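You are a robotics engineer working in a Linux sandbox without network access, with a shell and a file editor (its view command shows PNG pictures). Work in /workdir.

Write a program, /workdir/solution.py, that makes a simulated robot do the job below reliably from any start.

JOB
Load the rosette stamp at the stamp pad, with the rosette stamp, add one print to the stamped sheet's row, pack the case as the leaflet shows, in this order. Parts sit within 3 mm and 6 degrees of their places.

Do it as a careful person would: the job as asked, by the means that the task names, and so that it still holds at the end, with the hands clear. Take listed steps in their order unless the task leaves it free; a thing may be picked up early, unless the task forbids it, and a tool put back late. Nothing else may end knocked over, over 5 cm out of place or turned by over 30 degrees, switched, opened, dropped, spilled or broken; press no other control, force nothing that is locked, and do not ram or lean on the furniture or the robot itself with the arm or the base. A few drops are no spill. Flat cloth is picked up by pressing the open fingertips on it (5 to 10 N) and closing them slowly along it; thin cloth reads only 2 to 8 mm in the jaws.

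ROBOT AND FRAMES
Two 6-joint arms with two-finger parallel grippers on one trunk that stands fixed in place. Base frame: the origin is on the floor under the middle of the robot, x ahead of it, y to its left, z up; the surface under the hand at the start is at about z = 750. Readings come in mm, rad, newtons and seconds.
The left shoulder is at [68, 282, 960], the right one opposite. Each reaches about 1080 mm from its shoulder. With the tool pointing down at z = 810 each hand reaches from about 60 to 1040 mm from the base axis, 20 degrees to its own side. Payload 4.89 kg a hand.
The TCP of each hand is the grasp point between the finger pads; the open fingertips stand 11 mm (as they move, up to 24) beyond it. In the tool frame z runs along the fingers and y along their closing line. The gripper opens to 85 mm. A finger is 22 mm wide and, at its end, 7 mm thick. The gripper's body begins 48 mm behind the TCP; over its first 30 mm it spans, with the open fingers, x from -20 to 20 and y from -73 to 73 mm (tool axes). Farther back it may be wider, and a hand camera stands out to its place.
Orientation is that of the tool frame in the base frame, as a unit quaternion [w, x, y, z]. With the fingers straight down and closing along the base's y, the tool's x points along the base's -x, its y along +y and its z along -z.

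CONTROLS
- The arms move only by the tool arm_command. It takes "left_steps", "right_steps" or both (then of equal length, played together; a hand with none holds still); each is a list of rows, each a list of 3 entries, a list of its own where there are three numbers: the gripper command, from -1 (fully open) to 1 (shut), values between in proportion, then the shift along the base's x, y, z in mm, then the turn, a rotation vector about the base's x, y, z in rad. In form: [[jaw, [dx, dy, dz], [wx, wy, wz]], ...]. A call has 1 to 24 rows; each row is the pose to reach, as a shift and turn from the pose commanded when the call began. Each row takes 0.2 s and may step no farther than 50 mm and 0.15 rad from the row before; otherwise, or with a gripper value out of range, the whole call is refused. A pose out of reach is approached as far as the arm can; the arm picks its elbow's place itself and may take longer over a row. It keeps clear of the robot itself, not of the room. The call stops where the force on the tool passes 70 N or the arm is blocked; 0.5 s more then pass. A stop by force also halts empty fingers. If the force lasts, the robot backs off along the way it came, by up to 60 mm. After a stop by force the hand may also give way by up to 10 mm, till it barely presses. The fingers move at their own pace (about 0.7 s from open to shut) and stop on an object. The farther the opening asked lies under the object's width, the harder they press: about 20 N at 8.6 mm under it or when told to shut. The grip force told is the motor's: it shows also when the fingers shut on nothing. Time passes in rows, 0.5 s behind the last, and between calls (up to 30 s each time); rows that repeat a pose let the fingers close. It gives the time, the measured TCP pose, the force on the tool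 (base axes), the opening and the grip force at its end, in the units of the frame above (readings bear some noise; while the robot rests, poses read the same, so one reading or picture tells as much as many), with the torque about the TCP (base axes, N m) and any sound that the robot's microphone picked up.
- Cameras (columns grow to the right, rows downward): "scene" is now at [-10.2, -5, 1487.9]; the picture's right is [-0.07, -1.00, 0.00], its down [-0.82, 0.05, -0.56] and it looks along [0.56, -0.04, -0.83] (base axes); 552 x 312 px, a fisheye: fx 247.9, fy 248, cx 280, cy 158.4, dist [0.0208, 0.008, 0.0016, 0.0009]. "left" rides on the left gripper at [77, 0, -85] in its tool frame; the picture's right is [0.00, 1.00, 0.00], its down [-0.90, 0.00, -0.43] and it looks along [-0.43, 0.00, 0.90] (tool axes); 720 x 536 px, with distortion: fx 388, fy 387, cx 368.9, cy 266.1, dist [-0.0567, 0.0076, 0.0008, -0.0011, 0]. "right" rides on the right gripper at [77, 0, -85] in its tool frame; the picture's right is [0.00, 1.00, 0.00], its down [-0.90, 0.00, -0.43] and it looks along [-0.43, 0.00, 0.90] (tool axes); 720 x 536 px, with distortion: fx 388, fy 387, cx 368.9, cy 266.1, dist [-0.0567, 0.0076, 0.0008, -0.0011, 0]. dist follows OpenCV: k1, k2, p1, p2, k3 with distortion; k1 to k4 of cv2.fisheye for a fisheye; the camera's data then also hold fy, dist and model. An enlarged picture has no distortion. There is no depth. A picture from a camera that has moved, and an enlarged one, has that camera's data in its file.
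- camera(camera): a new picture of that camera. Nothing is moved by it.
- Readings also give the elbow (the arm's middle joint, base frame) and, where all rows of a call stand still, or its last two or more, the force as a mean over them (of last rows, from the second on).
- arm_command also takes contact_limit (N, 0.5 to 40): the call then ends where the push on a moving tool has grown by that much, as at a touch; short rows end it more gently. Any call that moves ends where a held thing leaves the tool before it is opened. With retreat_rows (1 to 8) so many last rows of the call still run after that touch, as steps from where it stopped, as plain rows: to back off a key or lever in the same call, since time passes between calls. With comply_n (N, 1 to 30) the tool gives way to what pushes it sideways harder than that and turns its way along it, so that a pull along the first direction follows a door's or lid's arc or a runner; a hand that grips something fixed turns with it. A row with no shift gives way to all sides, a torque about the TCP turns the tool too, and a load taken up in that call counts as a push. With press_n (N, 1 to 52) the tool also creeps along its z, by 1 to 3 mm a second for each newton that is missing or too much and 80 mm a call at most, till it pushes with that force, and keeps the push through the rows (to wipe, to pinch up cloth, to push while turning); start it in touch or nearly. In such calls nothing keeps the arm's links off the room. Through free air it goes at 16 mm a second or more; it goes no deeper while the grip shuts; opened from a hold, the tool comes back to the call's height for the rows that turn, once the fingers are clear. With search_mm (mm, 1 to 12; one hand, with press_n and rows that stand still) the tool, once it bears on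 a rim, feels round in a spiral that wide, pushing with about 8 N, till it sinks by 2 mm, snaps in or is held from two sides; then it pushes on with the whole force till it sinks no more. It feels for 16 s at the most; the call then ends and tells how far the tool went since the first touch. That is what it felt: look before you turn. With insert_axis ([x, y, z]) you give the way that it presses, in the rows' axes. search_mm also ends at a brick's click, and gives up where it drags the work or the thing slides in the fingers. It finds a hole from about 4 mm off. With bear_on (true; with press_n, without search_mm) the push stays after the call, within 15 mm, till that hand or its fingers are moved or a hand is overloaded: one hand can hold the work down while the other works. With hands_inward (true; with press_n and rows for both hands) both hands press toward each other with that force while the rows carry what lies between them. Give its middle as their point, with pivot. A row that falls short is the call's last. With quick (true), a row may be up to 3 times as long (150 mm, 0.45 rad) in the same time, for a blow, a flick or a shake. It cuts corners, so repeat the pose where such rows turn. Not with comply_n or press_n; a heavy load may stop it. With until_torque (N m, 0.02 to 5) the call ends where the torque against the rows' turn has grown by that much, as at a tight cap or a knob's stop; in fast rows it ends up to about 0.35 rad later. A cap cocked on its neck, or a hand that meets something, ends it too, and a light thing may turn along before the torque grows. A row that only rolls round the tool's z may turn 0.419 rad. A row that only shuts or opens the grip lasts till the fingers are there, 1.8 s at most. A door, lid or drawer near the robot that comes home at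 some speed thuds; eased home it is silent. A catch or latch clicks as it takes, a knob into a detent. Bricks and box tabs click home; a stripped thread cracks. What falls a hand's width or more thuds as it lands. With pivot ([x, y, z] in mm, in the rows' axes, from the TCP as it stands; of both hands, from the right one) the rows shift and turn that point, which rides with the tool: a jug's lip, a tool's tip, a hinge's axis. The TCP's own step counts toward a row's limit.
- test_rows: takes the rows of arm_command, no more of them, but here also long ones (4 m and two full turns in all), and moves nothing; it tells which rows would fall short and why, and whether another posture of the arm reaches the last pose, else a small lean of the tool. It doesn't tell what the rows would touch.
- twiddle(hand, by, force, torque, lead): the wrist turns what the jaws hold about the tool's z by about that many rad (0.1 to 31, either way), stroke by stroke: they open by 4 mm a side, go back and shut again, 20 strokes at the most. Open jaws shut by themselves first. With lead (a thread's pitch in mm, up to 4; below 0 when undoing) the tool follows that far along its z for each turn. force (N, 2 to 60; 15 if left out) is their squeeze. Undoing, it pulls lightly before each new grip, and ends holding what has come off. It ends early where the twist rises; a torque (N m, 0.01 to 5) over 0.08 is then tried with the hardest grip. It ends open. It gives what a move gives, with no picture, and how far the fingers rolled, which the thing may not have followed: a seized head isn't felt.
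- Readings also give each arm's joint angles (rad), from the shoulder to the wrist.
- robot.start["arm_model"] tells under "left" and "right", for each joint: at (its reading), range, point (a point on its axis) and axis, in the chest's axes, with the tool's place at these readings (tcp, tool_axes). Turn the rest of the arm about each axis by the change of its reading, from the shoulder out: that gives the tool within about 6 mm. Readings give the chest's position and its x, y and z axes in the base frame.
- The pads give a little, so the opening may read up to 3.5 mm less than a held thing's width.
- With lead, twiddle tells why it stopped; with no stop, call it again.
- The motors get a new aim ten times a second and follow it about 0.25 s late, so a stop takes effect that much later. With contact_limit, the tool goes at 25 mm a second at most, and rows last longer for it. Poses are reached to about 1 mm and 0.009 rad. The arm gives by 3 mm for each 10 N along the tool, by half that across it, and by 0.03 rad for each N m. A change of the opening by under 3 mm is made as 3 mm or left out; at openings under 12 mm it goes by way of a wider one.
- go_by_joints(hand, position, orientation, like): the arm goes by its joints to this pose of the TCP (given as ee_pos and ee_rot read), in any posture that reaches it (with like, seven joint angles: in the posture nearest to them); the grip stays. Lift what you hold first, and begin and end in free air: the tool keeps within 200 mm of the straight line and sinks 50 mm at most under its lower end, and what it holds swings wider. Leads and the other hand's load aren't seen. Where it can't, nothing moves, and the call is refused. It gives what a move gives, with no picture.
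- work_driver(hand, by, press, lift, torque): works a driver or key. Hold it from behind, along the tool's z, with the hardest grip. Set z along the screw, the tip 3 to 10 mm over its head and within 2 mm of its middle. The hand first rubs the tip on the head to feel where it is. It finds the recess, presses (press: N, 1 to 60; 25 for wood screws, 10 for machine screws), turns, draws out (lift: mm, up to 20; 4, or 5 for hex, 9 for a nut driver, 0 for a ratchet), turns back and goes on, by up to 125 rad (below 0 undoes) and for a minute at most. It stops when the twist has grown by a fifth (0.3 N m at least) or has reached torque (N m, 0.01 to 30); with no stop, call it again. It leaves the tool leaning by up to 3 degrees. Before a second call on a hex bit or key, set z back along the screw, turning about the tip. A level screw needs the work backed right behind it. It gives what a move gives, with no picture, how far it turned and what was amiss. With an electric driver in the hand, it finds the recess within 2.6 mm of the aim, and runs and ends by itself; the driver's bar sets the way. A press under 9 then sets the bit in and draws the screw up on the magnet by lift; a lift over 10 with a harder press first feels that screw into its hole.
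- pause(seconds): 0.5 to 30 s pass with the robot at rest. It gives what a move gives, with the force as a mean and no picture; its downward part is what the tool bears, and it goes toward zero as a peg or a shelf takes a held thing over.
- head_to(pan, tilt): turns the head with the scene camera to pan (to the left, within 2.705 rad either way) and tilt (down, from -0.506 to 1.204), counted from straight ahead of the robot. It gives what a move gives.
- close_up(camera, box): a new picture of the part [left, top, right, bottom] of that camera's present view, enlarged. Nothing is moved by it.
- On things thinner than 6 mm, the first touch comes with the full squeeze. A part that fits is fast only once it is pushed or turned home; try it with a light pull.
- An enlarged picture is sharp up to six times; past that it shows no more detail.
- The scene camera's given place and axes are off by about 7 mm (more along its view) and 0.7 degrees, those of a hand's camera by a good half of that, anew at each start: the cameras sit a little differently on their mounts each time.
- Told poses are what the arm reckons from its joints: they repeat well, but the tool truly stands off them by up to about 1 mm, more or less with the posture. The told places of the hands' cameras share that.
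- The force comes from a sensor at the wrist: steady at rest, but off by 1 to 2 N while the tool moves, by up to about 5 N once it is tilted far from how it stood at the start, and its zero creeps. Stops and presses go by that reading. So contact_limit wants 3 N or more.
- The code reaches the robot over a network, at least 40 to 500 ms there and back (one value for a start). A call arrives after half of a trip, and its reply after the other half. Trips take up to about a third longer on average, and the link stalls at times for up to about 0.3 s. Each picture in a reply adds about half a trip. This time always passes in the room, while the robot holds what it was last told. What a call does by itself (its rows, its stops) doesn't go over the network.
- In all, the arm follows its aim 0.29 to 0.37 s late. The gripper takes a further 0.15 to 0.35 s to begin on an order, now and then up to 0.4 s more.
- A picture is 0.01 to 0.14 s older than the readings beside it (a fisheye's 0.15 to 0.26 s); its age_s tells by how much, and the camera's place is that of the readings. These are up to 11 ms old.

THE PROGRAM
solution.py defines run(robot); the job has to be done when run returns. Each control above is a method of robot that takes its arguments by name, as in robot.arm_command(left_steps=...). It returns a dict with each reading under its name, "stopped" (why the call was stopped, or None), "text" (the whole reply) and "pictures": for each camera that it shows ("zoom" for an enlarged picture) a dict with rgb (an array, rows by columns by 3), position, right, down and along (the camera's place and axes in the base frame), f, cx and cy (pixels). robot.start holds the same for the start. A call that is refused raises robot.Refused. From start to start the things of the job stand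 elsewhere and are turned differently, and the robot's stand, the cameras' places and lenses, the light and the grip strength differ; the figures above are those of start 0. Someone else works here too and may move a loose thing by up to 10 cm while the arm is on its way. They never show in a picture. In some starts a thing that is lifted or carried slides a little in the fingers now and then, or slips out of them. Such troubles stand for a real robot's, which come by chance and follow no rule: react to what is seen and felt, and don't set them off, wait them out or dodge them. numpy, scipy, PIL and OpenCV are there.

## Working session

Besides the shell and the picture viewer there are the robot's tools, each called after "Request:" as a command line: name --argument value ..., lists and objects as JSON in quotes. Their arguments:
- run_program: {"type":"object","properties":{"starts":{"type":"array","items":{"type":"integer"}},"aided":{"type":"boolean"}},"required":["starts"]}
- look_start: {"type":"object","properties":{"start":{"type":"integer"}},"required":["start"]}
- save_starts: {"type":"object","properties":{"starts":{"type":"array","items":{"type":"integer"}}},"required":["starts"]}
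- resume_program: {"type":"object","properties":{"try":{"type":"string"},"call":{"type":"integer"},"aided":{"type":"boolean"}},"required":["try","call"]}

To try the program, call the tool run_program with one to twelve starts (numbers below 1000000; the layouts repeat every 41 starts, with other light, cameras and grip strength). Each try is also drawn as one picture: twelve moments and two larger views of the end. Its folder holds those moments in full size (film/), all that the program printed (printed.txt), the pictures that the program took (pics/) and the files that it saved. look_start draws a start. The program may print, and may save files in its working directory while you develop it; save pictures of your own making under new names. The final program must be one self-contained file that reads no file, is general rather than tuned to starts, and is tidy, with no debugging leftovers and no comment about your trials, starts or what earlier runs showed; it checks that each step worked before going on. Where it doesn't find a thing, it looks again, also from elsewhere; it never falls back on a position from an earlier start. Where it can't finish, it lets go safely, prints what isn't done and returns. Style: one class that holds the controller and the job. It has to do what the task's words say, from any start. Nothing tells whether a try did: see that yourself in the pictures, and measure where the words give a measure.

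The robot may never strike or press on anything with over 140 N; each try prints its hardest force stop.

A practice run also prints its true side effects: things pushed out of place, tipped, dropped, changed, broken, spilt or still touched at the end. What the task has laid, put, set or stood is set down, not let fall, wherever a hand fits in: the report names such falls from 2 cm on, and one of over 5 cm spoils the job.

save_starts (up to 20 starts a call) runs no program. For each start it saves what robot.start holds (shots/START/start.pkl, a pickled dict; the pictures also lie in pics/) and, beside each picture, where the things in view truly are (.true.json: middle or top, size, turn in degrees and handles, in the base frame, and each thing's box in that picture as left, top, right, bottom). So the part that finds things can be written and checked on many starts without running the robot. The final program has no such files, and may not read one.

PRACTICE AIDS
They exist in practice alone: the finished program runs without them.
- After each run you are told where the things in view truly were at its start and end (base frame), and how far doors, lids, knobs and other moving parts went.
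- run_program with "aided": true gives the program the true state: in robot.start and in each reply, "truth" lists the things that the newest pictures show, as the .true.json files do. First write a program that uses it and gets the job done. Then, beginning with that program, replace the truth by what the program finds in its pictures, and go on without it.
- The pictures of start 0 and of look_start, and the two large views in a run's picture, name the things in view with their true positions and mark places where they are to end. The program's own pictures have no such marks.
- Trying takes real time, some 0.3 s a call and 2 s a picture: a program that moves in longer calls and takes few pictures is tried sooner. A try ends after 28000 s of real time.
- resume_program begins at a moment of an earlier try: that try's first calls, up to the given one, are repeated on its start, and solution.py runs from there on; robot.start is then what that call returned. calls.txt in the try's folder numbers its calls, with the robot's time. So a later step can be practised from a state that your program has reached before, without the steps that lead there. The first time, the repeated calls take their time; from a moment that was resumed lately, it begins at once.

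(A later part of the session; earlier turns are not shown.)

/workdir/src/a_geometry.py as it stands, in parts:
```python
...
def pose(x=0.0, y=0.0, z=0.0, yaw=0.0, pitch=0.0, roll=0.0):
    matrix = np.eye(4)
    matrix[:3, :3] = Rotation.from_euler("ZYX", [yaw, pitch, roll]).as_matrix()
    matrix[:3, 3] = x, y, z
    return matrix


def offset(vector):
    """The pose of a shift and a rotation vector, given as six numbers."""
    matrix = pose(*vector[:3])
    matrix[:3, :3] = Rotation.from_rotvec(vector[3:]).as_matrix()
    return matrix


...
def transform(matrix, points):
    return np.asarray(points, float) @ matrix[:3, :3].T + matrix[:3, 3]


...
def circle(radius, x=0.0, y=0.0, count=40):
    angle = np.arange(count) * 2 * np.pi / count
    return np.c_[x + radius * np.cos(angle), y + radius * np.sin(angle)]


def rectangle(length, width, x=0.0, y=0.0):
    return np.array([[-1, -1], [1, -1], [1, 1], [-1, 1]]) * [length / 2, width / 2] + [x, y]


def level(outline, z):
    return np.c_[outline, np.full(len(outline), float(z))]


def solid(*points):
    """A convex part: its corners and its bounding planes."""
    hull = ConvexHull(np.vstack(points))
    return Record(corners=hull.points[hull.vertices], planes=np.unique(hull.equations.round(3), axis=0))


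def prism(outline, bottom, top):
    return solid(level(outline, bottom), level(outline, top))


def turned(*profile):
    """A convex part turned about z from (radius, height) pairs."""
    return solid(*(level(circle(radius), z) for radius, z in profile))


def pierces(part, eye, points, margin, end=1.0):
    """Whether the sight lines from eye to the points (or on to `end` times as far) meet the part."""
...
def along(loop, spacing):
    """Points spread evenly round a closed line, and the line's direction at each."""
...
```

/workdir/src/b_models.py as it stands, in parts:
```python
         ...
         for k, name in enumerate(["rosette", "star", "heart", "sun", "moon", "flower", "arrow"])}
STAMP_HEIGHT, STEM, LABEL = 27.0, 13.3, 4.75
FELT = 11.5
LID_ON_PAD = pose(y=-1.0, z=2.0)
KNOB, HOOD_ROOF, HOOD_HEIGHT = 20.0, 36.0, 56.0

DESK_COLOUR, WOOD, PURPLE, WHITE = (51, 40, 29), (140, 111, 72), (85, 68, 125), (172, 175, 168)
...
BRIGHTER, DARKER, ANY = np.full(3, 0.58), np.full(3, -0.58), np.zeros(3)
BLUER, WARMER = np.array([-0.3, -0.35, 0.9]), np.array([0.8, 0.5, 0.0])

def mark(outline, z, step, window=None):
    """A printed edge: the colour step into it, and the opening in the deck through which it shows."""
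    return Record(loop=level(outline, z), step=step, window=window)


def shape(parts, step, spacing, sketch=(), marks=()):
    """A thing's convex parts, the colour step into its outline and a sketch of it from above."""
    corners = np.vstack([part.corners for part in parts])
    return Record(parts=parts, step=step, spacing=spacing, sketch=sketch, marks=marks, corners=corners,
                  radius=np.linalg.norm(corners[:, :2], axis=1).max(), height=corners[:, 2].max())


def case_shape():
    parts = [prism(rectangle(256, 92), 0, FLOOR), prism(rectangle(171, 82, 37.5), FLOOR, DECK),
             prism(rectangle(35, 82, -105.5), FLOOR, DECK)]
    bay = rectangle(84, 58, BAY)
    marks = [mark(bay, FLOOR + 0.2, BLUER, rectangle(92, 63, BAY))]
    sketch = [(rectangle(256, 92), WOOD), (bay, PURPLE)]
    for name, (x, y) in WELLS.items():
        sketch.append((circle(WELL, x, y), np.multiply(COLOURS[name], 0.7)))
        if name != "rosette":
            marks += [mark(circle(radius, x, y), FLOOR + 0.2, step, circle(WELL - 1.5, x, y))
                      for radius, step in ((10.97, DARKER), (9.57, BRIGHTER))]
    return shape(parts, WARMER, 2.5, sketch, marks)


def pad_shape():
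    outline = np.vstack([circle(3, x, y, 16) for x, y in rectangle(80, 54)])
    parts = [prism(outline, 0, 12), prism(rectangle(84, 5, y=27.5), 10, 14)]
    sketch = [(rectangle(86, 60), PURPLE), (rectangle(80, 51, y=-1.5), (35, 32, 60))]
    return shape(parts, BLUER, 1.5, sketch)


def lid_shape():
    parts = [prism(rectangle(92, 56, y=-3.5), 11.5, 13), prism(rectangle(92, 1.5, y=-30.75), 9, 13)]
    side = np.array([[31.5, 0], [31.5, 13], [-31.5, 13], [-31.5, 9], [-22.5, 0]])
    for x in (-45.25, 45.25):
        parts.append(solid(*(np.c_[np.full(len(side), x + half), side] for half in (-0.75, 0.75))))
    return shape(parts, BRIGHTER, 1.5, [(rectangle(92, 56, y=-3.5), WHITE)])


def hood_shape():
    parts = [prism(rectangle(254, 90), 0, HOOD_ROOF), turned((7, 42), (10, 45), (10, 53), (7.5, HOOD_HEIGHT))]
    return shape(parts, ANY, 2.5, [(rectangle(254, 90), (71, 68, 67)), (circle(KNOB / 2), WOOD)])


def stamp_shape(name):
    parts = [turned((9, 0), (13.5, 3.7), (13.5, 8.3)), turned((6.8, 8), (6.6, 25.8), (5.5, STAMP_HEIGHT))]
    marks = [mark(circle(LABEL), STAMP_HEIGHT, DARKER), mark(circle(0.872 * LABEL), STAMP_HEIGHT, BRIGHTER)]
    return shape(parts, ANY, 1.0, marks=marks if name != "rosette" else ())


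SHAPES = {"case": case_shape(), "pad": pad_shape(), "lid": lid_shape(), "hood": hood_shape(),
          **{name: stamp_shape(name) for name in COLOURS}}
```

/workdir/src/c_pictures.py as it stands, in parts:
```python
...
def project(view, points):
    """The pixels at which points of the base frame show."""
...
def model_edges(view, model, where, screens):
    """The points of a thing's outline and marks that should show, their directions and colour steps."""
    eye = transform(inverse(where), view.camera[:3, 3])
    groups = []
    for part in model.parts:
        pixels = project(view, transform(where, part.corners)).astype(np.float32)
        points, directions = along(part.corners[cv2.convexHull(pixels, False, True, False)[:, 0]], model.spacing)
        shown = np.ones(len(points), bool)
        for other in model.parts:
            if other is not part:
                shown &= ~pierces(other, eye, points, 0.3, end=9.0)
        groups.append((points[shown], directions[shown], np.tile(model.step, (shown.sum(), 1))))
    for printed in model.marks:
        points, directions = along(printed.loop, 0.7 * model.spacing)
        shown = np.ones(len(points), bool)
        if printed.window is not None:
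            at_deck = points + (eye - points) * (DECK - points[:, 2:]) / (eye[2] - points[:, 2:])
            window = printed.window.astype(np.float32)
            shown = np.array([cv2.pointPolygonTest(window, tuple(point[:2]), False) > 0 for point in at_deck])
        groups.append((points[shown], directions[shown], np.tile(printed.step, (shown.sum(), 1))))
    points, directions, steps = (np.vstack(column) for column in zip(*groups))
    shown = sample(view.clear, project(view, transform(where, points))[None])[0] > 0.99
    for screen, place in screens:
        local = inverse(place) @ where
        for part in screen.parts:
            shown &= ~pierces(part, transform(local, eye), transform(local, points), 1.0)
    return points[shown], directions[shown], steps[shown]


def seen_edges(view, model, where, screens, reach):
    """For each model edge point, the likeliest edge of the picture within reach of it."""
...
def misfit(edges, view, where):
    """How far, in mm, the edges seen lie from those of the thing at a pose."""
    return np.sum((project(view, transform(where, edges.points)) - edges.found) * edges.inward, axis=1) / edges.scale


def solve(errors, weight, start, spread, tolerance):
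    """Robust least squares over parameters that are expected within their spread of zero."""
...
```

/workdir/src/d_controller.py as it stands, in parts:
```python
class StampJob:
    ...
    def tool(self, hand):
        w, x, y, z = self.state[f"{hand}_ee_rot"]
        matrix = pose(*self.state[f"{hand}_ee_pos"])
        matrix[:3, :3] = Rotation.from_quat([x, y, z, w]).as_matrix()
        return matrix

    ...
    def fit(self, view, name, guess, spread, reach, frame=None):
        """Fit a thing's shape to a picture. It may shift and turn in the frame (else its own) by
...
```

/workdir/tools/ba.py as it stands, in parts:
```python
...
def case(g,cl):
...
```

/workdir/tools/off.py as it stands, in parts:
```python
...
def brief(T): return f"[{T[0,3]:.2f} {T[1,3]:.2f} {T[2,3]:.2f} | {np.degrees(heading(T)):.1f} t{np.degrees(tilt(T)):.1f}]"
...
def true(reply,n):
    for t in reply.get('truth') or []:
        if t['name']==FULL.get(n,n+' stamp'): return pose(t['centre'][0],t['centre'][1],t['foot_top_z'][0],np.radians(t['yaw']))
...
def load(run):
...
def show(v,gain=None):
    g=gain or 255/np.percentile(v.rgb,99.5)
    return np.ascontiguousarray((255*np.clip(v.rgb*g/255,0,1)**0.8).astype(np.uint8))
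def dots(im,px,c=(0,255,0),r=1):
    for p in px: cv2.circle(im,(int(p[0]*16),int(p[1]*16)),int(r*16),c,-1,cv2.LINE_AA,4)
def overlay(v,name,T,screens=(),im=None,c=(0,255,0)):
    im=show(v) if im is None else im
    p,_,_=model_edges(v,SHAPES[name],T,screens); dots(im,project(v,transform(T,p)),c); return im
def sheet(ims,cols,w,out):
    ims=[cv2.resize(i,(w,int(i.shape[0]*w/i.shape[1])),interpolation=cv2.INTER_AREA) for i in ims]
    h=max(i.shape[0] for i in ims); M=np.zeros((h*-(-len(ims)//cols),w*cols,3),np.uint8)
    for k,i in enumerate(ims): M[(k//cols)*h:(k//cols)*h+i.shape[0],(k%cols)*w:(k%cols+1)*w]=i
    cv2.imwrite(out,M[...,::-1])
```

```bash
cd /workdir && cat > /tmp/a1.py <<'EOF'
import sys; sys.path.insert(0,'/workdir/tools')
from off import *
j,log,V,_=load('011_start0'); K=list(V); print(list(enumerate(K)))
ims=[]
for i in range(16,22):
    k=K[i]
    v=V[k](); n='star' if i<20 else 'rosette'; T=true(log[0][2],n)
    T,q=j.fit(v,n,T,[2,2,0,0,0,0],2); print(k,brief(T),q,v.rgb.shape,v.focal)
    ims.append(overlay(v,n,T))
sheet(ims,3,500,'/tmp/m.png')
EOF
python3 /tmp/a1.py
```

```text
[(0, 3), (1, 5), (2, 8), (3, 10), (4, 12), (5, 14), (6, 16), (7, 18), (8, 21), (9, 23), (10, 26), (11, 29), (12, 31), (13, 33), (14, 35), (15, 37), (16, 39), (17, 41), (18, 44), (19, 46), (20, 48), (21, 50), (22, 52), (23, 54), (24, 56), (25, 59), (26, 63), (27, 73), (28, 76), (29, 78), (30, 80), (31, 83), (32, 87), (33, 89), (34, 91), (35, 93)]
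39 [627.31 169.02 750.00 | -60.0 t0.0] 1.0 (540, 720, 3) [2052.5 2052.5]
41 [628.28 168.43 750.00 | -60.0 t0.0] 1.0 (540, 720, 3) [2292. 2292.]
44 [627.76 169.98 750.00 | -60.0 t0.0] 1.0 (540, 720, 3) [2349.7 2349.7]
46 [629.01 167.70 750.00 | -60.0 t0.0] 0.9806763285024155 (540, 720, 3) [2350.3 2350.3]
48 [869.67 141.43 750.00 | -109.0 t0.0] 1.0 (540, 720, 3) [2045.8 2045.8]
50 [870.17 140.79 750.00 | -109.0 t0.0] 0.9829059829059829 (540, 720, 3) [2350.3 2350.3]
```

View /tmp/m.png

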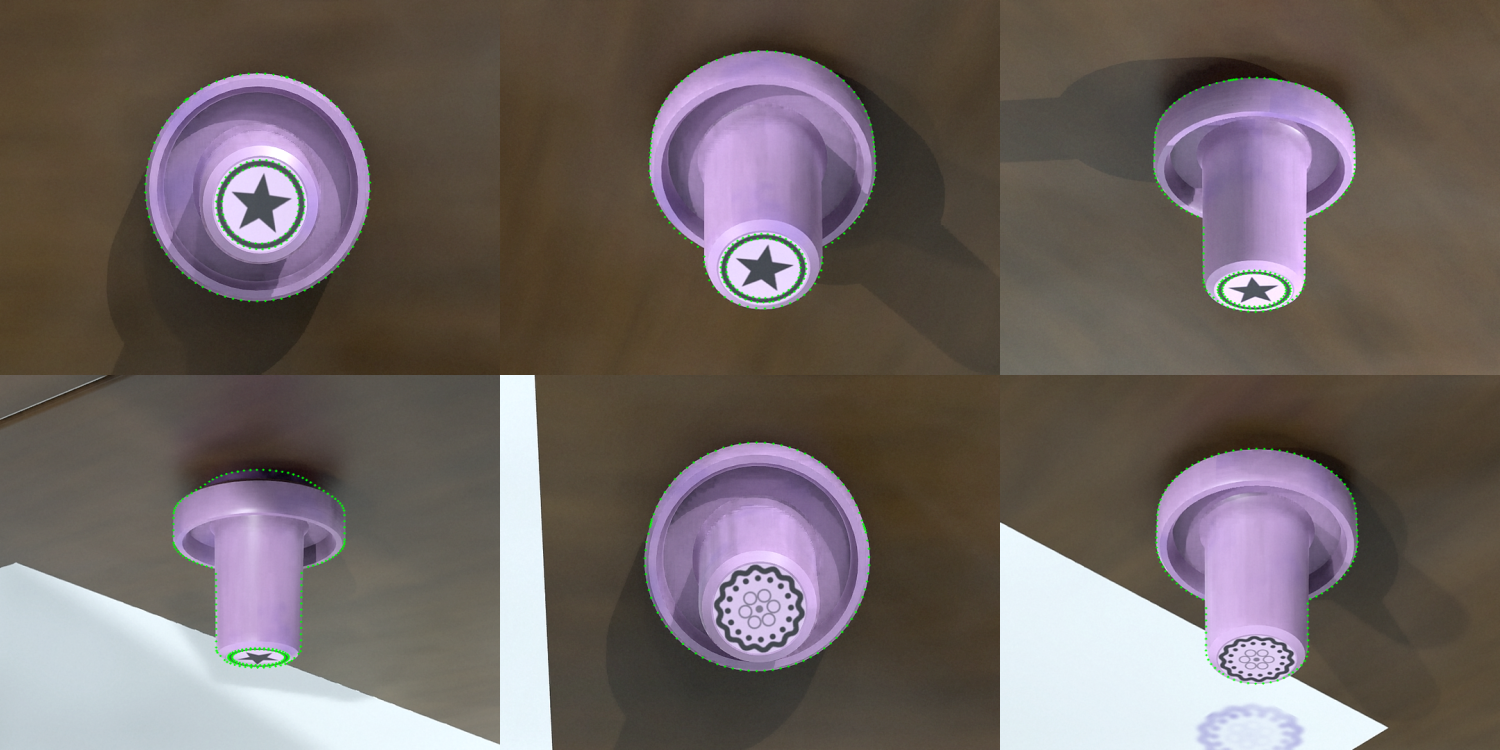

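```bash
cd /workdir && cat > /tmp/a2.py <<'EOF'
import sys; sys.path.insert(0,'/workdir/tools')
from off import *
j,log,V,_=load('011_start0'); K=list(V)
def do(idx,n,out,T0=None,cols=3):
  ims=[]
  for i in idx:
    v=V[K[i]](); T=true(v.reply,n) if T0 is None else T0
    T,q=j.fit(v,n,T,[2,2,0,0,0,.02],2); print(n,i,brief(T),round(q,2))
    ims.append(overlay(v,n,T))
  sheet(ims,cols,560,out)
do([22,23,24,25,26,34],'lid','/tmp/m1.png')
do([28,29,30,31,32],'pad','/tmp/m2.png')
do([5,6,7,9,14,15],'hood','/tmp/m3.png')
EOF
python3 /tmp/a2.py
```

```text
lid 22 [818.30 233.60 752.00 | -59.1 t0.0] 0.8
lid 23 [818.87 233.11 752.00 | -59.2 t0.0] 0.74
lid 24 [818.06 234.14 752.00 | -59.3 t0.0] 0.93
lid 25 [816.78 231.99 752.00 | -59.2 t0.0] 0.87
lid 26 [817.77 233.94 752.00 | -59.2 t0.0] 0.8
lid 34 [661.55 286.88 750.00 | -90.5 t0.0] 0.76
pad 28 [817.91 233.40 750.00 | -58.8 t0.0] 0.65
pad 29 [819.30 232.38 750.00 | -59.1 t0.0] 0.88
pad 30 [819.80 234.65 750.00 | -59.0 t0.0] 0.81
pad 31 [817.31 232.19 750.00 | -58.8 t0.0] 0.98
pad 32 [817.57 233.70 750.00 | -58.9 t0.0] 0.93
hood 5 [706.12 -246.66 750.00 | -82.2 t0.0] 0.41
hood 6 [705.70 -246.81 750.00 | -82.0 t0.0] 0.48
hood 7 [705.27 -245.98 750.00 | -82.5 t0.0] 0.65
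hood 9 [706.26 -248.02 750.00 | -82.2 t0.0] 0.36
hood 14 [705.96 -247.07 750.00 | -82.0 t0.0] 0.5
hood 15 [706.36 -248.93 750.00 | -82.1 t0.0] 0.47
```

View /tmp/m1.png

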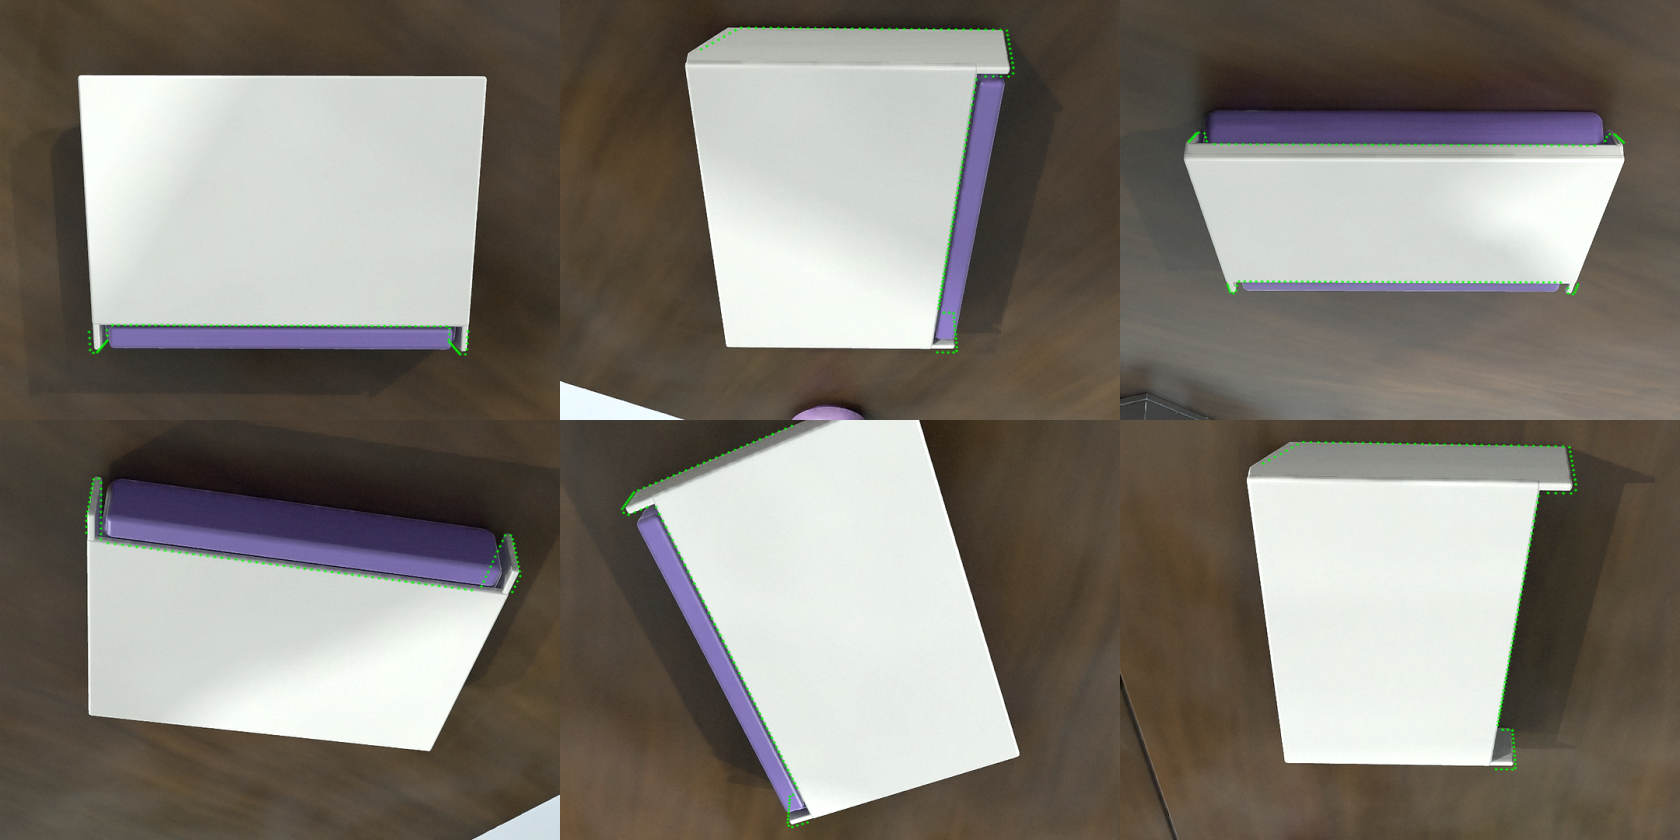

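View /tmp/m2.png

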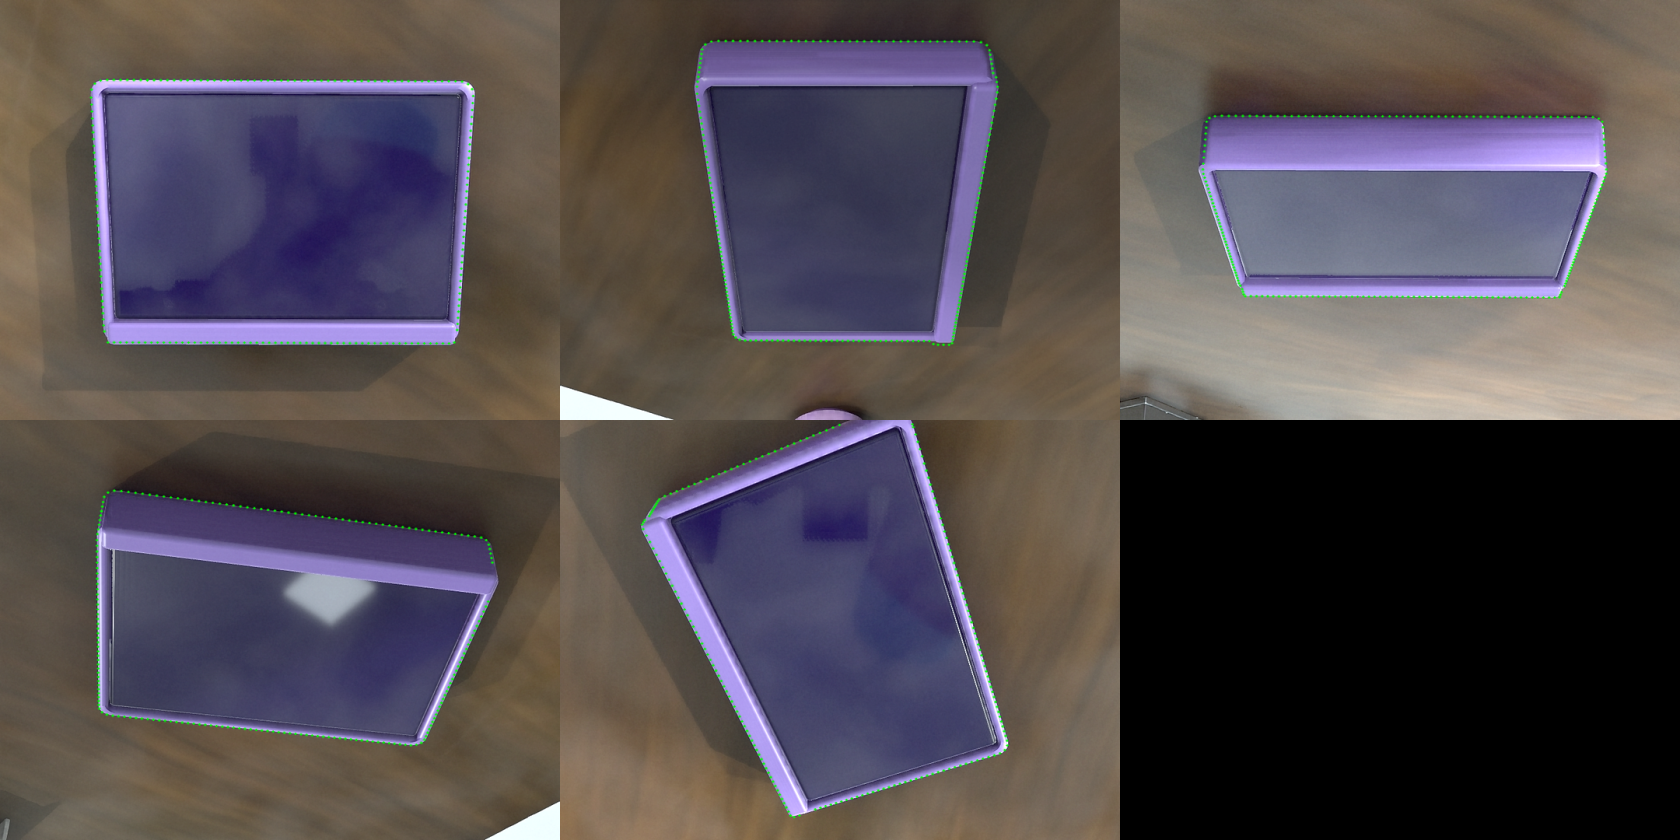

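View /tmp/m3.png

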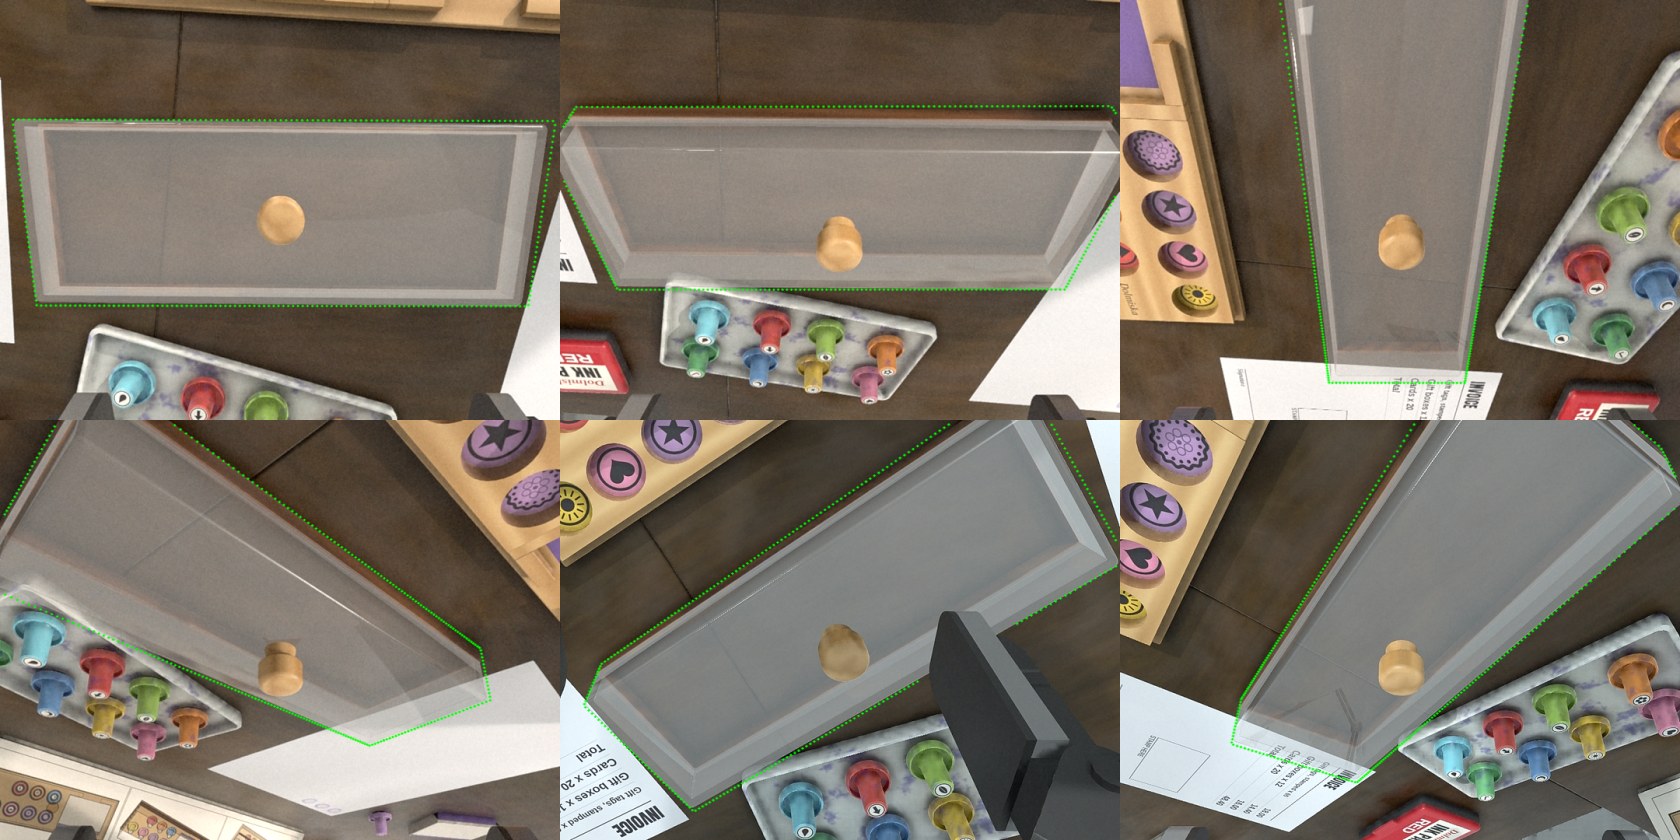

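```bash
cd /workdir && python3 - <<'EOF'
import re
s=open('src/c_pictures.py').read()
old=s[s.index("    for part in model.parts:\n        pixels = project"):s.index("    for printed in model.marks:")]
new='''    for parts, step in model.bodies:
        for part in parts:
            pixels = project(view, transform(where, part.corners)).astype(np.float32)
            points, directions = along(part.corners[cv2.convexHull(pixels, False, True, False)[:, 0]], model.spacing)
            outward = np.cross(points - eye, directions)
            beside = points + 0.4 * outward / np.linalg.norm(outward, axis=1, keepdims=True)
            shown = ~np.any([pierces(other, eye, beside, 0.0, end=9.0) for other in parts], axis=0)
            groups.append((points[shown], directions[shown], np.tile(step, (shown.sum(), 1))))
'''
s=s.replace(old,new); open('src/c_pictures.py','w').write(s)
s=open('src/b_models.py').read()
old=s[s.index("def shape("):s.index("def case_shape")]
new='''def shape(bodies, spacing, sketch=(), marks=()):
    """A thing's bodies (convex parts, and the colour step into their outline) and its sketch from above."""
    parts = [part for body, _ in bodies for part in body]
    corners = np.vstack([part.corners for part in parts])
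    return Record(bodies=bodies, parts=parts, spacing=spacing, sketch=sketch, marks=marks, corners=corners,
                  radius=np.linalg.norm(corners[:, :2], axis=1).max(), height=corners[:, 2].max())


'''
s=s.replace(old,new)
s=s.replace("shape(parts, WARMER, 2.5,","shape([(parts, WARMER)], 2.5,").replace("shape(parts, BLUER, 1.5","shape([(parts, BLUER)], 1.5").replace("shape(parts, BRIGHTER, 1.5","shape([(parts, BRIGHTER)], 1.5").replace("shape(parts, ANY, 2.5","shape([(parts, ANY)], 2.5").replace("shape(parts, ANY, 1.0","shape([(parts, ANY)], 1.0")
open('src/b_models.py','w').write(s)
EOF
cat >> tools/off.py <<'EOF'
from scipy.spatial import cKDTree
from scipy.optimize import least_squares
def dimfit(views,make,p0,sig,T0,free=(1,1,1,0,0,1),scopes=(2,1.2,0.8,0.6),screens=(),perview=0.25):
    """joint fit of dims, one pose, and a small camera shift per view"""
    names=list(p0); n=len(names); fr=np.array(free,float)*[3,3,3,.03,.03,.03]
    x=np.zeros(n+6+3*len(views)); S=np.r_[[sig.get(k,1.0) for k in names],fr,np.full(3*len(views),perview)]
    def un(x):
        y=x*S; m=make(**{k:p0[k]+y[i] for i,k in enumerate(names)}); T=T0@offset(y[n:n+6])
        return m,[pose(*y[n+6+3*i:n+9+3*i])@T for i in range(len(views))],T
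    for sc in scopes:
        m,Ts,_=un(x); E=[seen_edges(v,m,T,screens,sc) for v,T in zip(views,Ts)]
        def res(x):
            m,Ts,_=un(x); m.spacing*=0.7; out=[]
            for v,T,e in zip(views,Ts,E):
                p,d,_=model_edges(v,m,T,()); px=project(v,transform(T,p)); t=project(v,transform(T,p+0.1*d))-px; t/=np.linalg.norm(t,axis=1,keepdims=True); nn=np.c_[t[:,1],-t[:,0]]
                _,i=cKDTree(np.c_[px,nn*3*e.scale]).query(np.c_[e.found,e.inward*3*e.scale])
                out.append(np.sum((px[i]-e.found)*nn[i],1)/e.scale*e.weight)
            return np.concatenate(out)
        for it in range(3):
            r=res(x); J=np.array([(res(x+0.05*(np.arange(len(x))==k))-r)/0.05 if S[k] else 0*r for k in range(len(x))]).T
            J=np.clip(J,-8*S,8*S) if False else J
            w=1/(1+(r/(sc/3))**2)**2/0.5**2
            x=x-np.linalg.solve(J.T@(J*w[:,None])+np.eye(len(x)),J.T@(w*r)+x)
    m,Ts,T=un(x); y=x*S
    print({k:round(p0[k]+y[i],2) for i,k in enumerate(names)},brief(T),'med',np.median(np.abs(res(x))).round(3)); print(y[n+6:].reshape(-1,3).T)
    return m,Ts
def ov(v,m,T):
    im=show(v); p,_,_=model_edges(v,m,T,()); dots(im,project(v,transform(T,p)),(255,0,0)); return im
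EOF
cat > /tmp/a3.py <<'EOF'
import sys; sys.path.insert(0,'/workdir/tools')
from off import *
j,log,V,_=load('011_start0'); K=list(V)
def stamp(R,z1,z2,rs,zs,rt,L,H):
    parts=[turned((9,z1-0.01),(R-.5,z1),(R,z1+.5),(R,z2-.4),(R-.4,z2)),turned((rs+.15,8),(rs,zs),(rt,H))]
    return shape([(parts,ANY)],1.0,marks=[mark(circle(L),H,DARKER),mark(circle(0.872*L),H,BRIGHTER)])
vs=[V[K[i]]() for i in (16,17,18,19)]
m,Ts=dimfit(vs,stamp,dict(R=13.5,z1=3.3,z2=8.5,rs=6.6,zs=25.8,rt=5.5,L=4.75,H=27),dict(H=0),pose(627.5,168.8,750))
ims=[ov(v,m,T) for v,T in zip(vs,Ts)][1::2]
def lid(L,W,yb,t,zl,yc,ts,zp):
    parts=[prism(rectangle(L,yb+W/2,y=(yb-W/2)/2),zp,13),prism(rectangle(L,1.5,y=-W/2+.75),zl,13)]
    side=np.array([[W/2,0],[W/2,13],[-W/2,13],[-W/2,zl],[yc,0]])
    for x in(-1,1): parts.append(solid(*(np.c_[np.full(5,x*(L/2-h)),side] for h in(0,ts))))
    return shape([(parts,BRIGHTER)],1.0)
vs=[V[K[i]]() for i in (22,23,24,25,26)]
m,Ts=dimfit(vs,lid,dict(L=92,W=62.5,yb=24.5,t=1.5,zl=9,yc=-22.5,ts=1.5,zp=11.5),{},pose(817.8,233.3,752,np.radians(-59.1)))
ims+=[ov(v,m,T) for v,T in zip(vs,Ts)][1:3]
vs=[V[K[i]]() for i in (33,34,35)]
m,Ts=dimfit(vs,lid,dict(L=92,W=62.5,yb=24.5,t=1.5,zl=9,yc=-22.5,ts=1.5,zp=11.5),{},pose(661.3,287.3,750,np.radians(-90.4)))
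def pad(L,W,r,h,H,wb,Lb):
    outline=np.vstack([circle(r,x,y,16) for x,y in rectangle(L-2*r,W-2*r)]); inner=np.vstack([circle(r-.6,x,y,16) for x,y in rectangle(L-2*r,W-2*r)])
    return shape([([solid(level(inner,0),level(outline,.6),level(outline,h-.6),level(inner,h)),prism(rectangle(Lb,wb,y=W/2-wb/2),10,H)],BLUER)],1.0)
vs=[V[K[i]]() for i in (28,29,30,31,32)]
m,Ts=dimfit(vs,pad,dict(L=86,W=60,r=3,h=12.5,H=14,wb=5,Lb=84),{},pose(818.2,233.2,750,np.radians(-59.1)))
ims+=[ov(v,m,T) for v,T in zip(vs,Ts)][1:3]
sheet(ims,3,500,'/tmp/m.png')
EOF
time python3 /tmp/a3.py
```

```text
{'R': np.float64(13.47), 'z1': np.float64(3.31), 'z2': np.float64(8.44), 'rs': np.float64(6.67), 'zs': np.float64(25.49), 'rt': np.float64(5.7), 'L': np.float64(4.69), 'H': np.float64(27.0)} [627.54 169.00 750.70 | -0.0 t0.0] med 0.03
[[-0.27  0.5  -0.27  0.02]
 [ 0.02 -0.    0.08 -0.1 ]
 [-0.04  0.13  0.03  0.01]]
{'L': np.float64(91.1), 'W': np.float64(63.08), 'yb': np.float64(25.46), 't': np.float64(1.5), 'zl': np.float64(9.37), 'yc': np.float64(-23.1), 'ts': np.float64(1.51), 'zp': np.float64(11.92)} [817.41 233.16 752.18 | -59.2 t0.0] med 0.024
[[-0.21  0.28  0.05  0.19 -0.32]
 [ 0.38  0.22  0.01 -0.34 -0.26]
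 [-0.07 -0.42  0.09  0.2   0.19]]
{'L': np.float64(91.05), 'W': np.float64(63.23), 'yb': np.float64(25.43), 't': np.float64(1.5), 'zl': np.float64(8.86), 'yc': np.float64(-23.31), 'ts': np.float64(1.38), 'zp': np.float64(11.86)} [660.56 287.34 749.86 | -90.5 t0.0] med 0.026
[[-0.21  0.13  0.08]
 [ 0.49  0.07 -0.56]
 [ 0.37 -0.22 -0.15]]
{'L': np.float64(85.92), 'W': np.float64(60.11), 'r': np.float64(3.09), 'h': np.float64(12.32), 'H': np.float64(13.67), 'wb': np.float64(4.75), 'Lb': np.float64(83.31)} [818.17 233.28 751.25 | -58.8 t0.0] med 0.021
[[-0.22  0.45 -0.12  0.17 -0.37]
 [ 0.29  0.21 -0.11 -0.44  0.01]
 [ 0.11 -0.05  0.08 -0.13 -0.01]]
real	0m12.980s
user	0m15.417s
sys	0m0.171s
```

View /tmp/m.png

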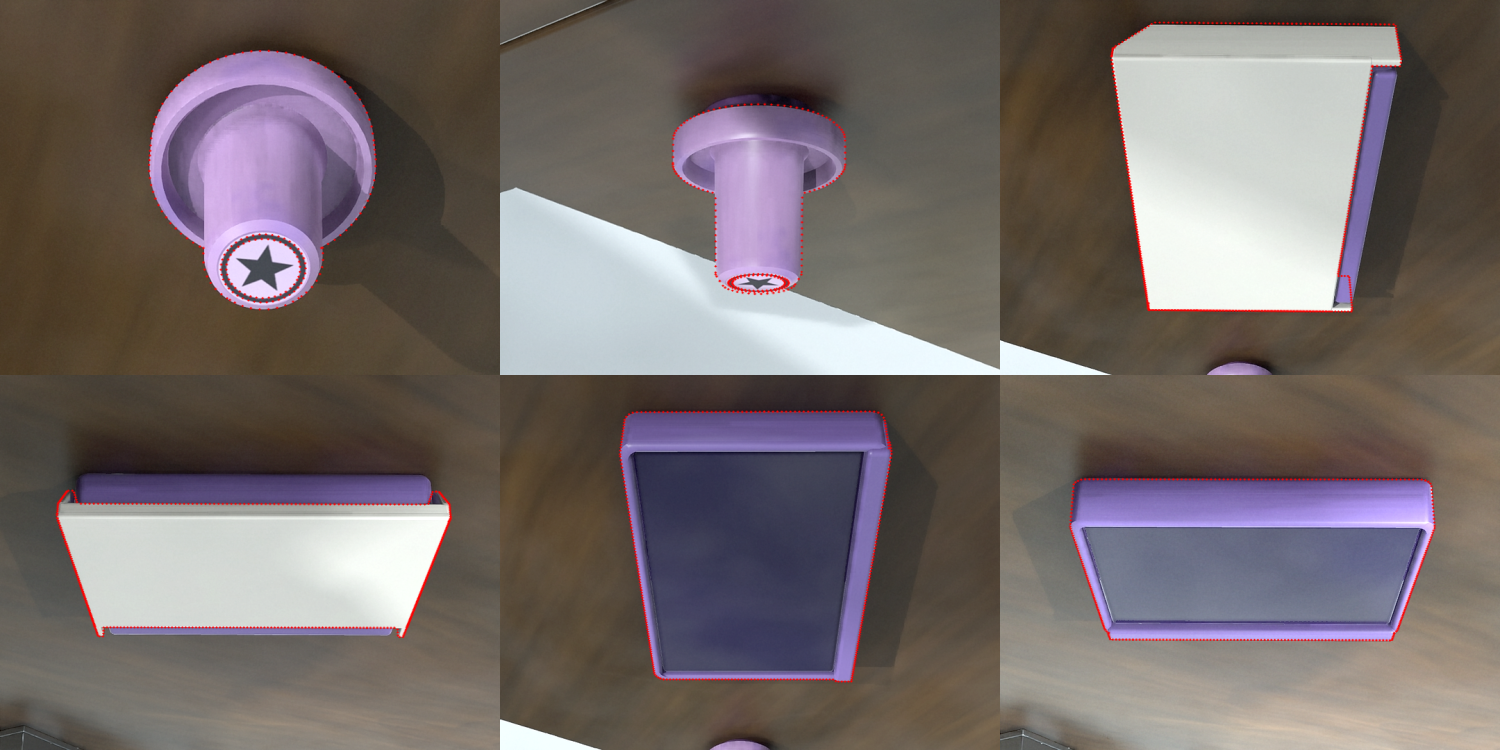

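```bash
cd /workdir && cat > /tmp/a4.py <<'EOF'
import sys; sys.path.insert(0,'/workdir/tools')
from off import *
j,log,V,_=load('011_start0'); K=list(V)
def hood(L,W,h1,L2,W2,roof,rk,k1,k2,rt,H,rn):
    shell=[prism(rectangle(L2,W2),h1,roof)]
    knob=[turned((rn,roof),(rn,k1)),turned((rn,k1-1),(rk,k1+1),(rk,k2),(rt,H))]
    return shape([(shell,BRIGHTER),(knob,WARMER)],2.0)
vs=[V[K[i]]() for i in (5,6,7,8,9)]
m,Ts=dimfit(vs,hood,dict(L=254,W=90,h1=6,L2=250,W2=86,roof=36,rk=10,k1=43,k2=53.5,rt=7.5,H=56,rn=7),dict(L=0,W=0,H=0,L2=3,W2=3,roof=3,h1=3,k1=2),pose(706,-248,750,np.radians(-82.1)),free=(1,1,.1,0,0,1),scopes=(3,2,1.2,.8,.6))
ims=[ov(v,m,T) for v,T in zip(vs,Ts)]
def enh(v): return np.ascontiguousarray((255*np.clip(v.rgb/np.percentile(v.rgb,80)*0.75,0,1)).astype(np.uint8))
ims=[ims[1],ims[4],cv2.resize(enh(vs[4])[150:420,360:720],None,fx=2,fy=2,interpolation=cv2.INTER_CUBIC),cv2.resize(enh(vs[3])[0:270,180:540],None,fx=2,fy=2,interpolation=cv2.INTER_CUBIC)]
sheet(ims,2,720,'/tmp/m.png')
EOF
time python3 /tmp/a4.py
```

```text
{'L': np.float64(254.0), 'W': np.float64(90.0), 'h1': np.float64(7.99), 'L2': np.float64(252.47), 'W2': np.float64(89.13), 'roof': np.float64(34.25), 'rk': np.float64(11.05), 'k1': np.float64(42.74), 'k2': np.float64(53.62), 'rt': np.float64(8.75), 'H': np.float64(56.0), 'rn': np.float64(7.86)} [706.49 -248.33 750.12 | -82.6 t0.0] med 0.06
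[[-0.11  0.29 -0.17 -0.03 -0.01]
 [ 0.06 -0.04  0.09  0.14 -0.24]
 [-0.16  0.1  -0.01  0.02  0.13]]
real	0m5.264s
user	0m6.819s
sys	0m0.156s
```

View /tmp/m.png

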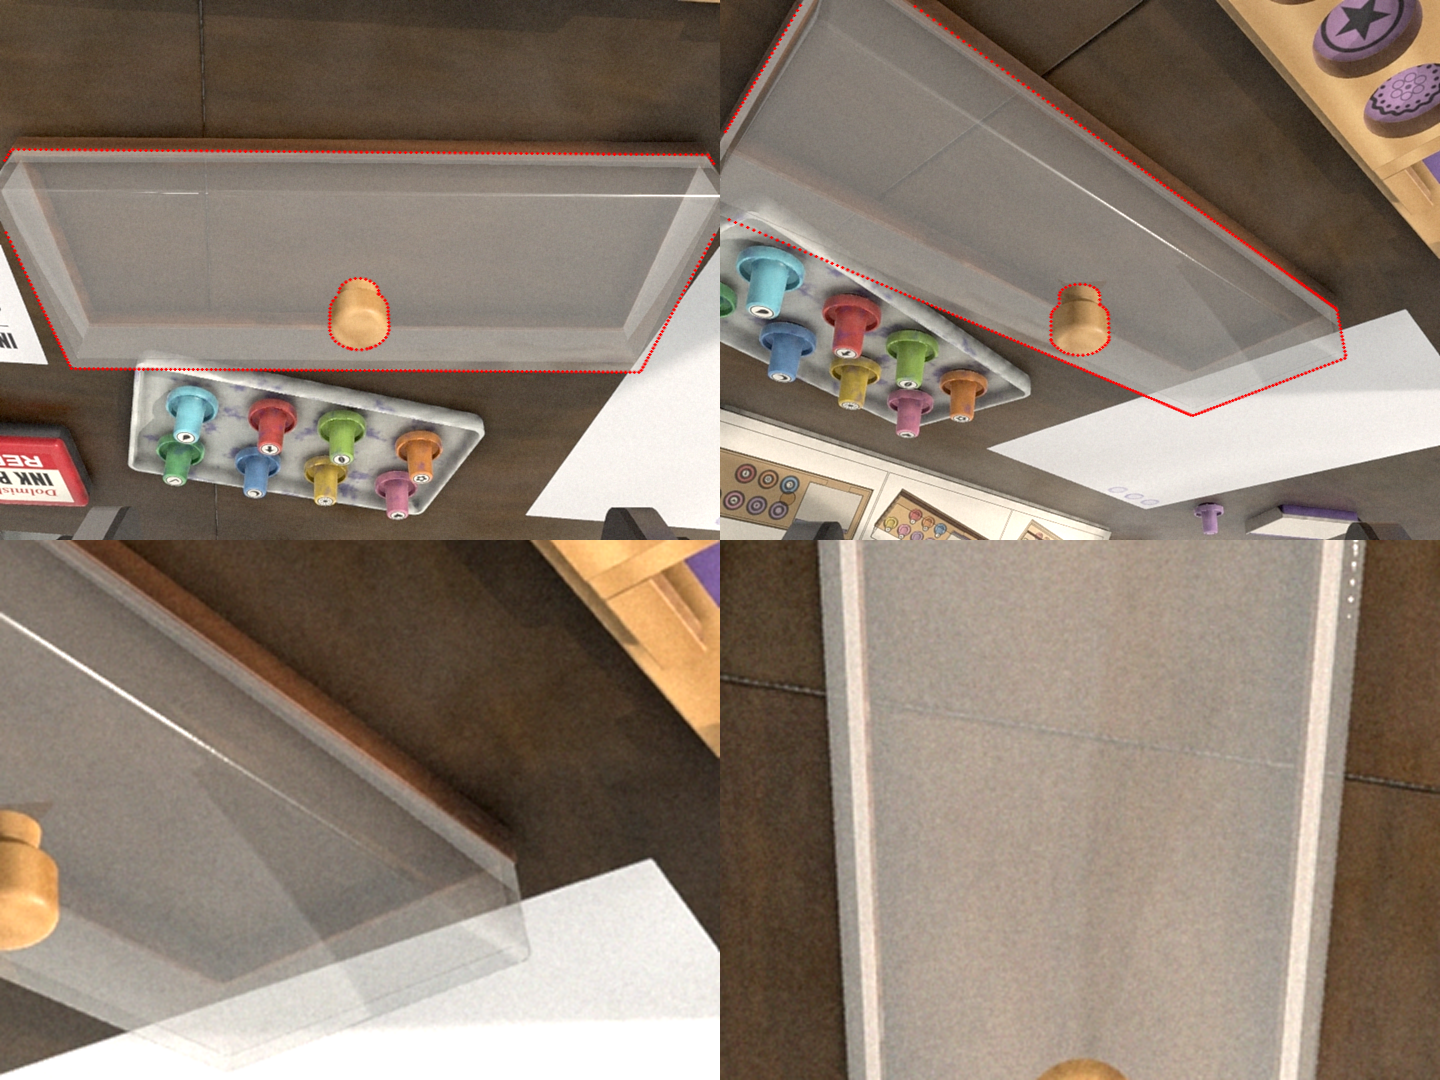

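```bash
cd /workdir && python3 - <<'EOF'
s=open('src/b_models.py').read()
old=s[s.index("def pad_shape"):s.index("SHAPES = ")]
new='''def pad_shape():
    rims = [level(np.vstack([circle(radius, x, y, 16) for x, y in rectangle(80, 54)]), z)
            for radius, z in ((2.4, 0.4), (3, 1), (3, 12.3), (2.4, 12.9))]
    parts = [solid(*rims), prism(rectangle(83.4, 4.8, y=27.6), 10, 14.2)]
    sketch = [(rectangle(86, 60), PURPLE), (rectangle(80, 51, y=-1.5), (35, 32, 60))]
    return shape([(parts, BLUER)], 1.5, sketch)


def lid_shape():
    parts = [prism(rectangle(91.1, 57, y=-3.05), 11.5, 12.6), prism(rectangle(91.1, 1.5, y=-30.8), 8.8, 12.6)]
    skirt = np.array([[31.5, 0], [31.5, 12.6], [-31.5, 12.6], [-31.5, 8.8], [-23.2, 0]])
    for x in (-44.8, 44.8):
        parts.append(solid(*(np.c_[np.full(len(skirt), x + half), skirt] for half in (-0.75, 0.75))))
    return shape([(parts, BRIGHTER)], 1.5, [(rectangle(91, 57, y=-3), WHITE)])


def hood_shape():
    shell = [prism(rectangle(252.5, 89.1), 8, 34.3)]
    knob = [turned((7.9, 34.3), (7.9, 43)), turned((7.9, 41.7), (11, 43.7), (11, 53.6), (8.8, HOOD_HEIGHT))]
    sketch = [(rectangle(254, 90), (71, 68, 67)), (circle(KNOB / 2), WOOD)]
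    return shape([(shell, GREYER), (knob, WARMER)], 2.0, sketch)


def stamp_shape(name):
    parts = [turned((13, 3.3), (13.5, 3.8), (13.5, 8), (13.1, 8.4)), turned((6.8, 8), (6.7, 25.5), (5.7, STAMP_HEIGHT))]
    marks = [mark(circle(LABEL), STAMP_HEIGHT, DARKER), mark(circle(0.872 * LABEL), STAMP_HEIGHT, BRIGHTER)]
    return shape([(parts, ANY)], 1.0, marks=marks if name != "rosette" else ())


'''
s=s.replace(old,new)
s=s.replace("STAMP_HEIGHT, STEM, LABEL = 27.0, 13.3, 4.75","STAMP_HEIGHT, STEM, LABEL = 27.0, 13.3, 4.7").replace("KNOB, HOOD_ROOF, HOOD_HEIGHT = 20.0, 36.0, 56.0","KNOB, HOOD_HEIGHT = 22.0, 56.0")
s=s.replace("BLUER, WARMER = np.array([-0.3, -0.35, 0.9]), np.array([0.8, 0.5, 0.0])","BLUER, WARMER, GREYER = np.array([[-0.3, -0.35, 0.9], [0.8, 0.5, 0.0], [0.3, 0.5, 0.8]])")
open('src/b_models.py','w').write(s)
EOF
cat > /tmp/a5.py <<'EOF'
import sys; sys.path.insert(0,'/workdir/tools')
from off import *
j,log,V,_=load('011_start0'); K=list(V)
prev=log[0][2]
for k,(n,a,r) in enumerate(log[1:],1):
    if n=='arm_command':
        h='left' if 'left_steps' in a else 'right'; row=a[h+'_steps'][-1]
        j.state=prev; A=j.tool(h); j.state=r; B=j.tool(h)
        e=B[:3,3]-A[:3,3]-row[1]; er=Rotation.from_matrix(B[:3,:3]@(Rotation.from_rotvec(row[2]).as_matrix()@A[:3,:3]).T).as_rotvec()
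        if k<30 or 62<k<76: print(k,h,len(a[h+'_steps']),np.array(row[1]).round(1),'err',e,(er*1000).round(1),round(r['time']-prev['time'],1),r['stopped'])
    prev=r
# focal test
for hand,idx in(('right',(1,2,3,4)),('left',(10,11,12,13))):
  views=[V[K[i]]() for i in idx]; case=pose(561,-235,750,np.radians(-85.2))
  for sf,sz in((0,.3),(0.02,.3),(0,3),(0.02,3)):
    spread=np.array([4,4,4,.008,.008,.008,10,10,sz,0,0,.05,sf,sf/2])
    def mounted(v,x): return Record(**{**vars(v),'camera':v.told@offset(x[:6]),'focal':v.focal*(1+x[12]),'distortion':np.array(v.distortion)+[x[13],0,0,0,0]})
    def errors(x): return np.concatenate([misfit(s,mounted(v,x),case@offset(x[6:12])) for s,v in zip(edges,views)])
    x=np.zeros(14)
    for sc in np.geomspace(10,1.2,6):
        edges=[seen_edges(mounted(v,x),SHAPES['case'],case@offset(x[6:12]),(),sc) for v in views]
        x=solve(errors,np.concatenate([e.weight for e in edges]),x,spread,sc/2)
    print(hand,x[:3],x[3:6]*1000,x[6:9],x[12:]*100,np.median(np.abs(errors(x))).round(3))
EOF
time python3 /tmp/a5.py
```

```text
1 left 9 [-229.3   80.6  -17.6] err [0.1 0.  0. ] [-0. -2.  0.] 2.6 None
2 right 6 [-65.9 122.   46.5] err [-0.3  0.4 -0.3] [-0.  0.  0.] 2.0 NoneTraceback (most recent call last):
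  File "/tmp/a5.py", line 8, in <module>
    j.state=prev; A=j.tool(h); j.state=r; B=j.tool(h)
                    ~~~~~~^^^
  File "<string>", line 387, in tool
KeyError: 'right_ee_rot'

real	0m0.767s
user	0m0.746s
sys	0m0.116s
```

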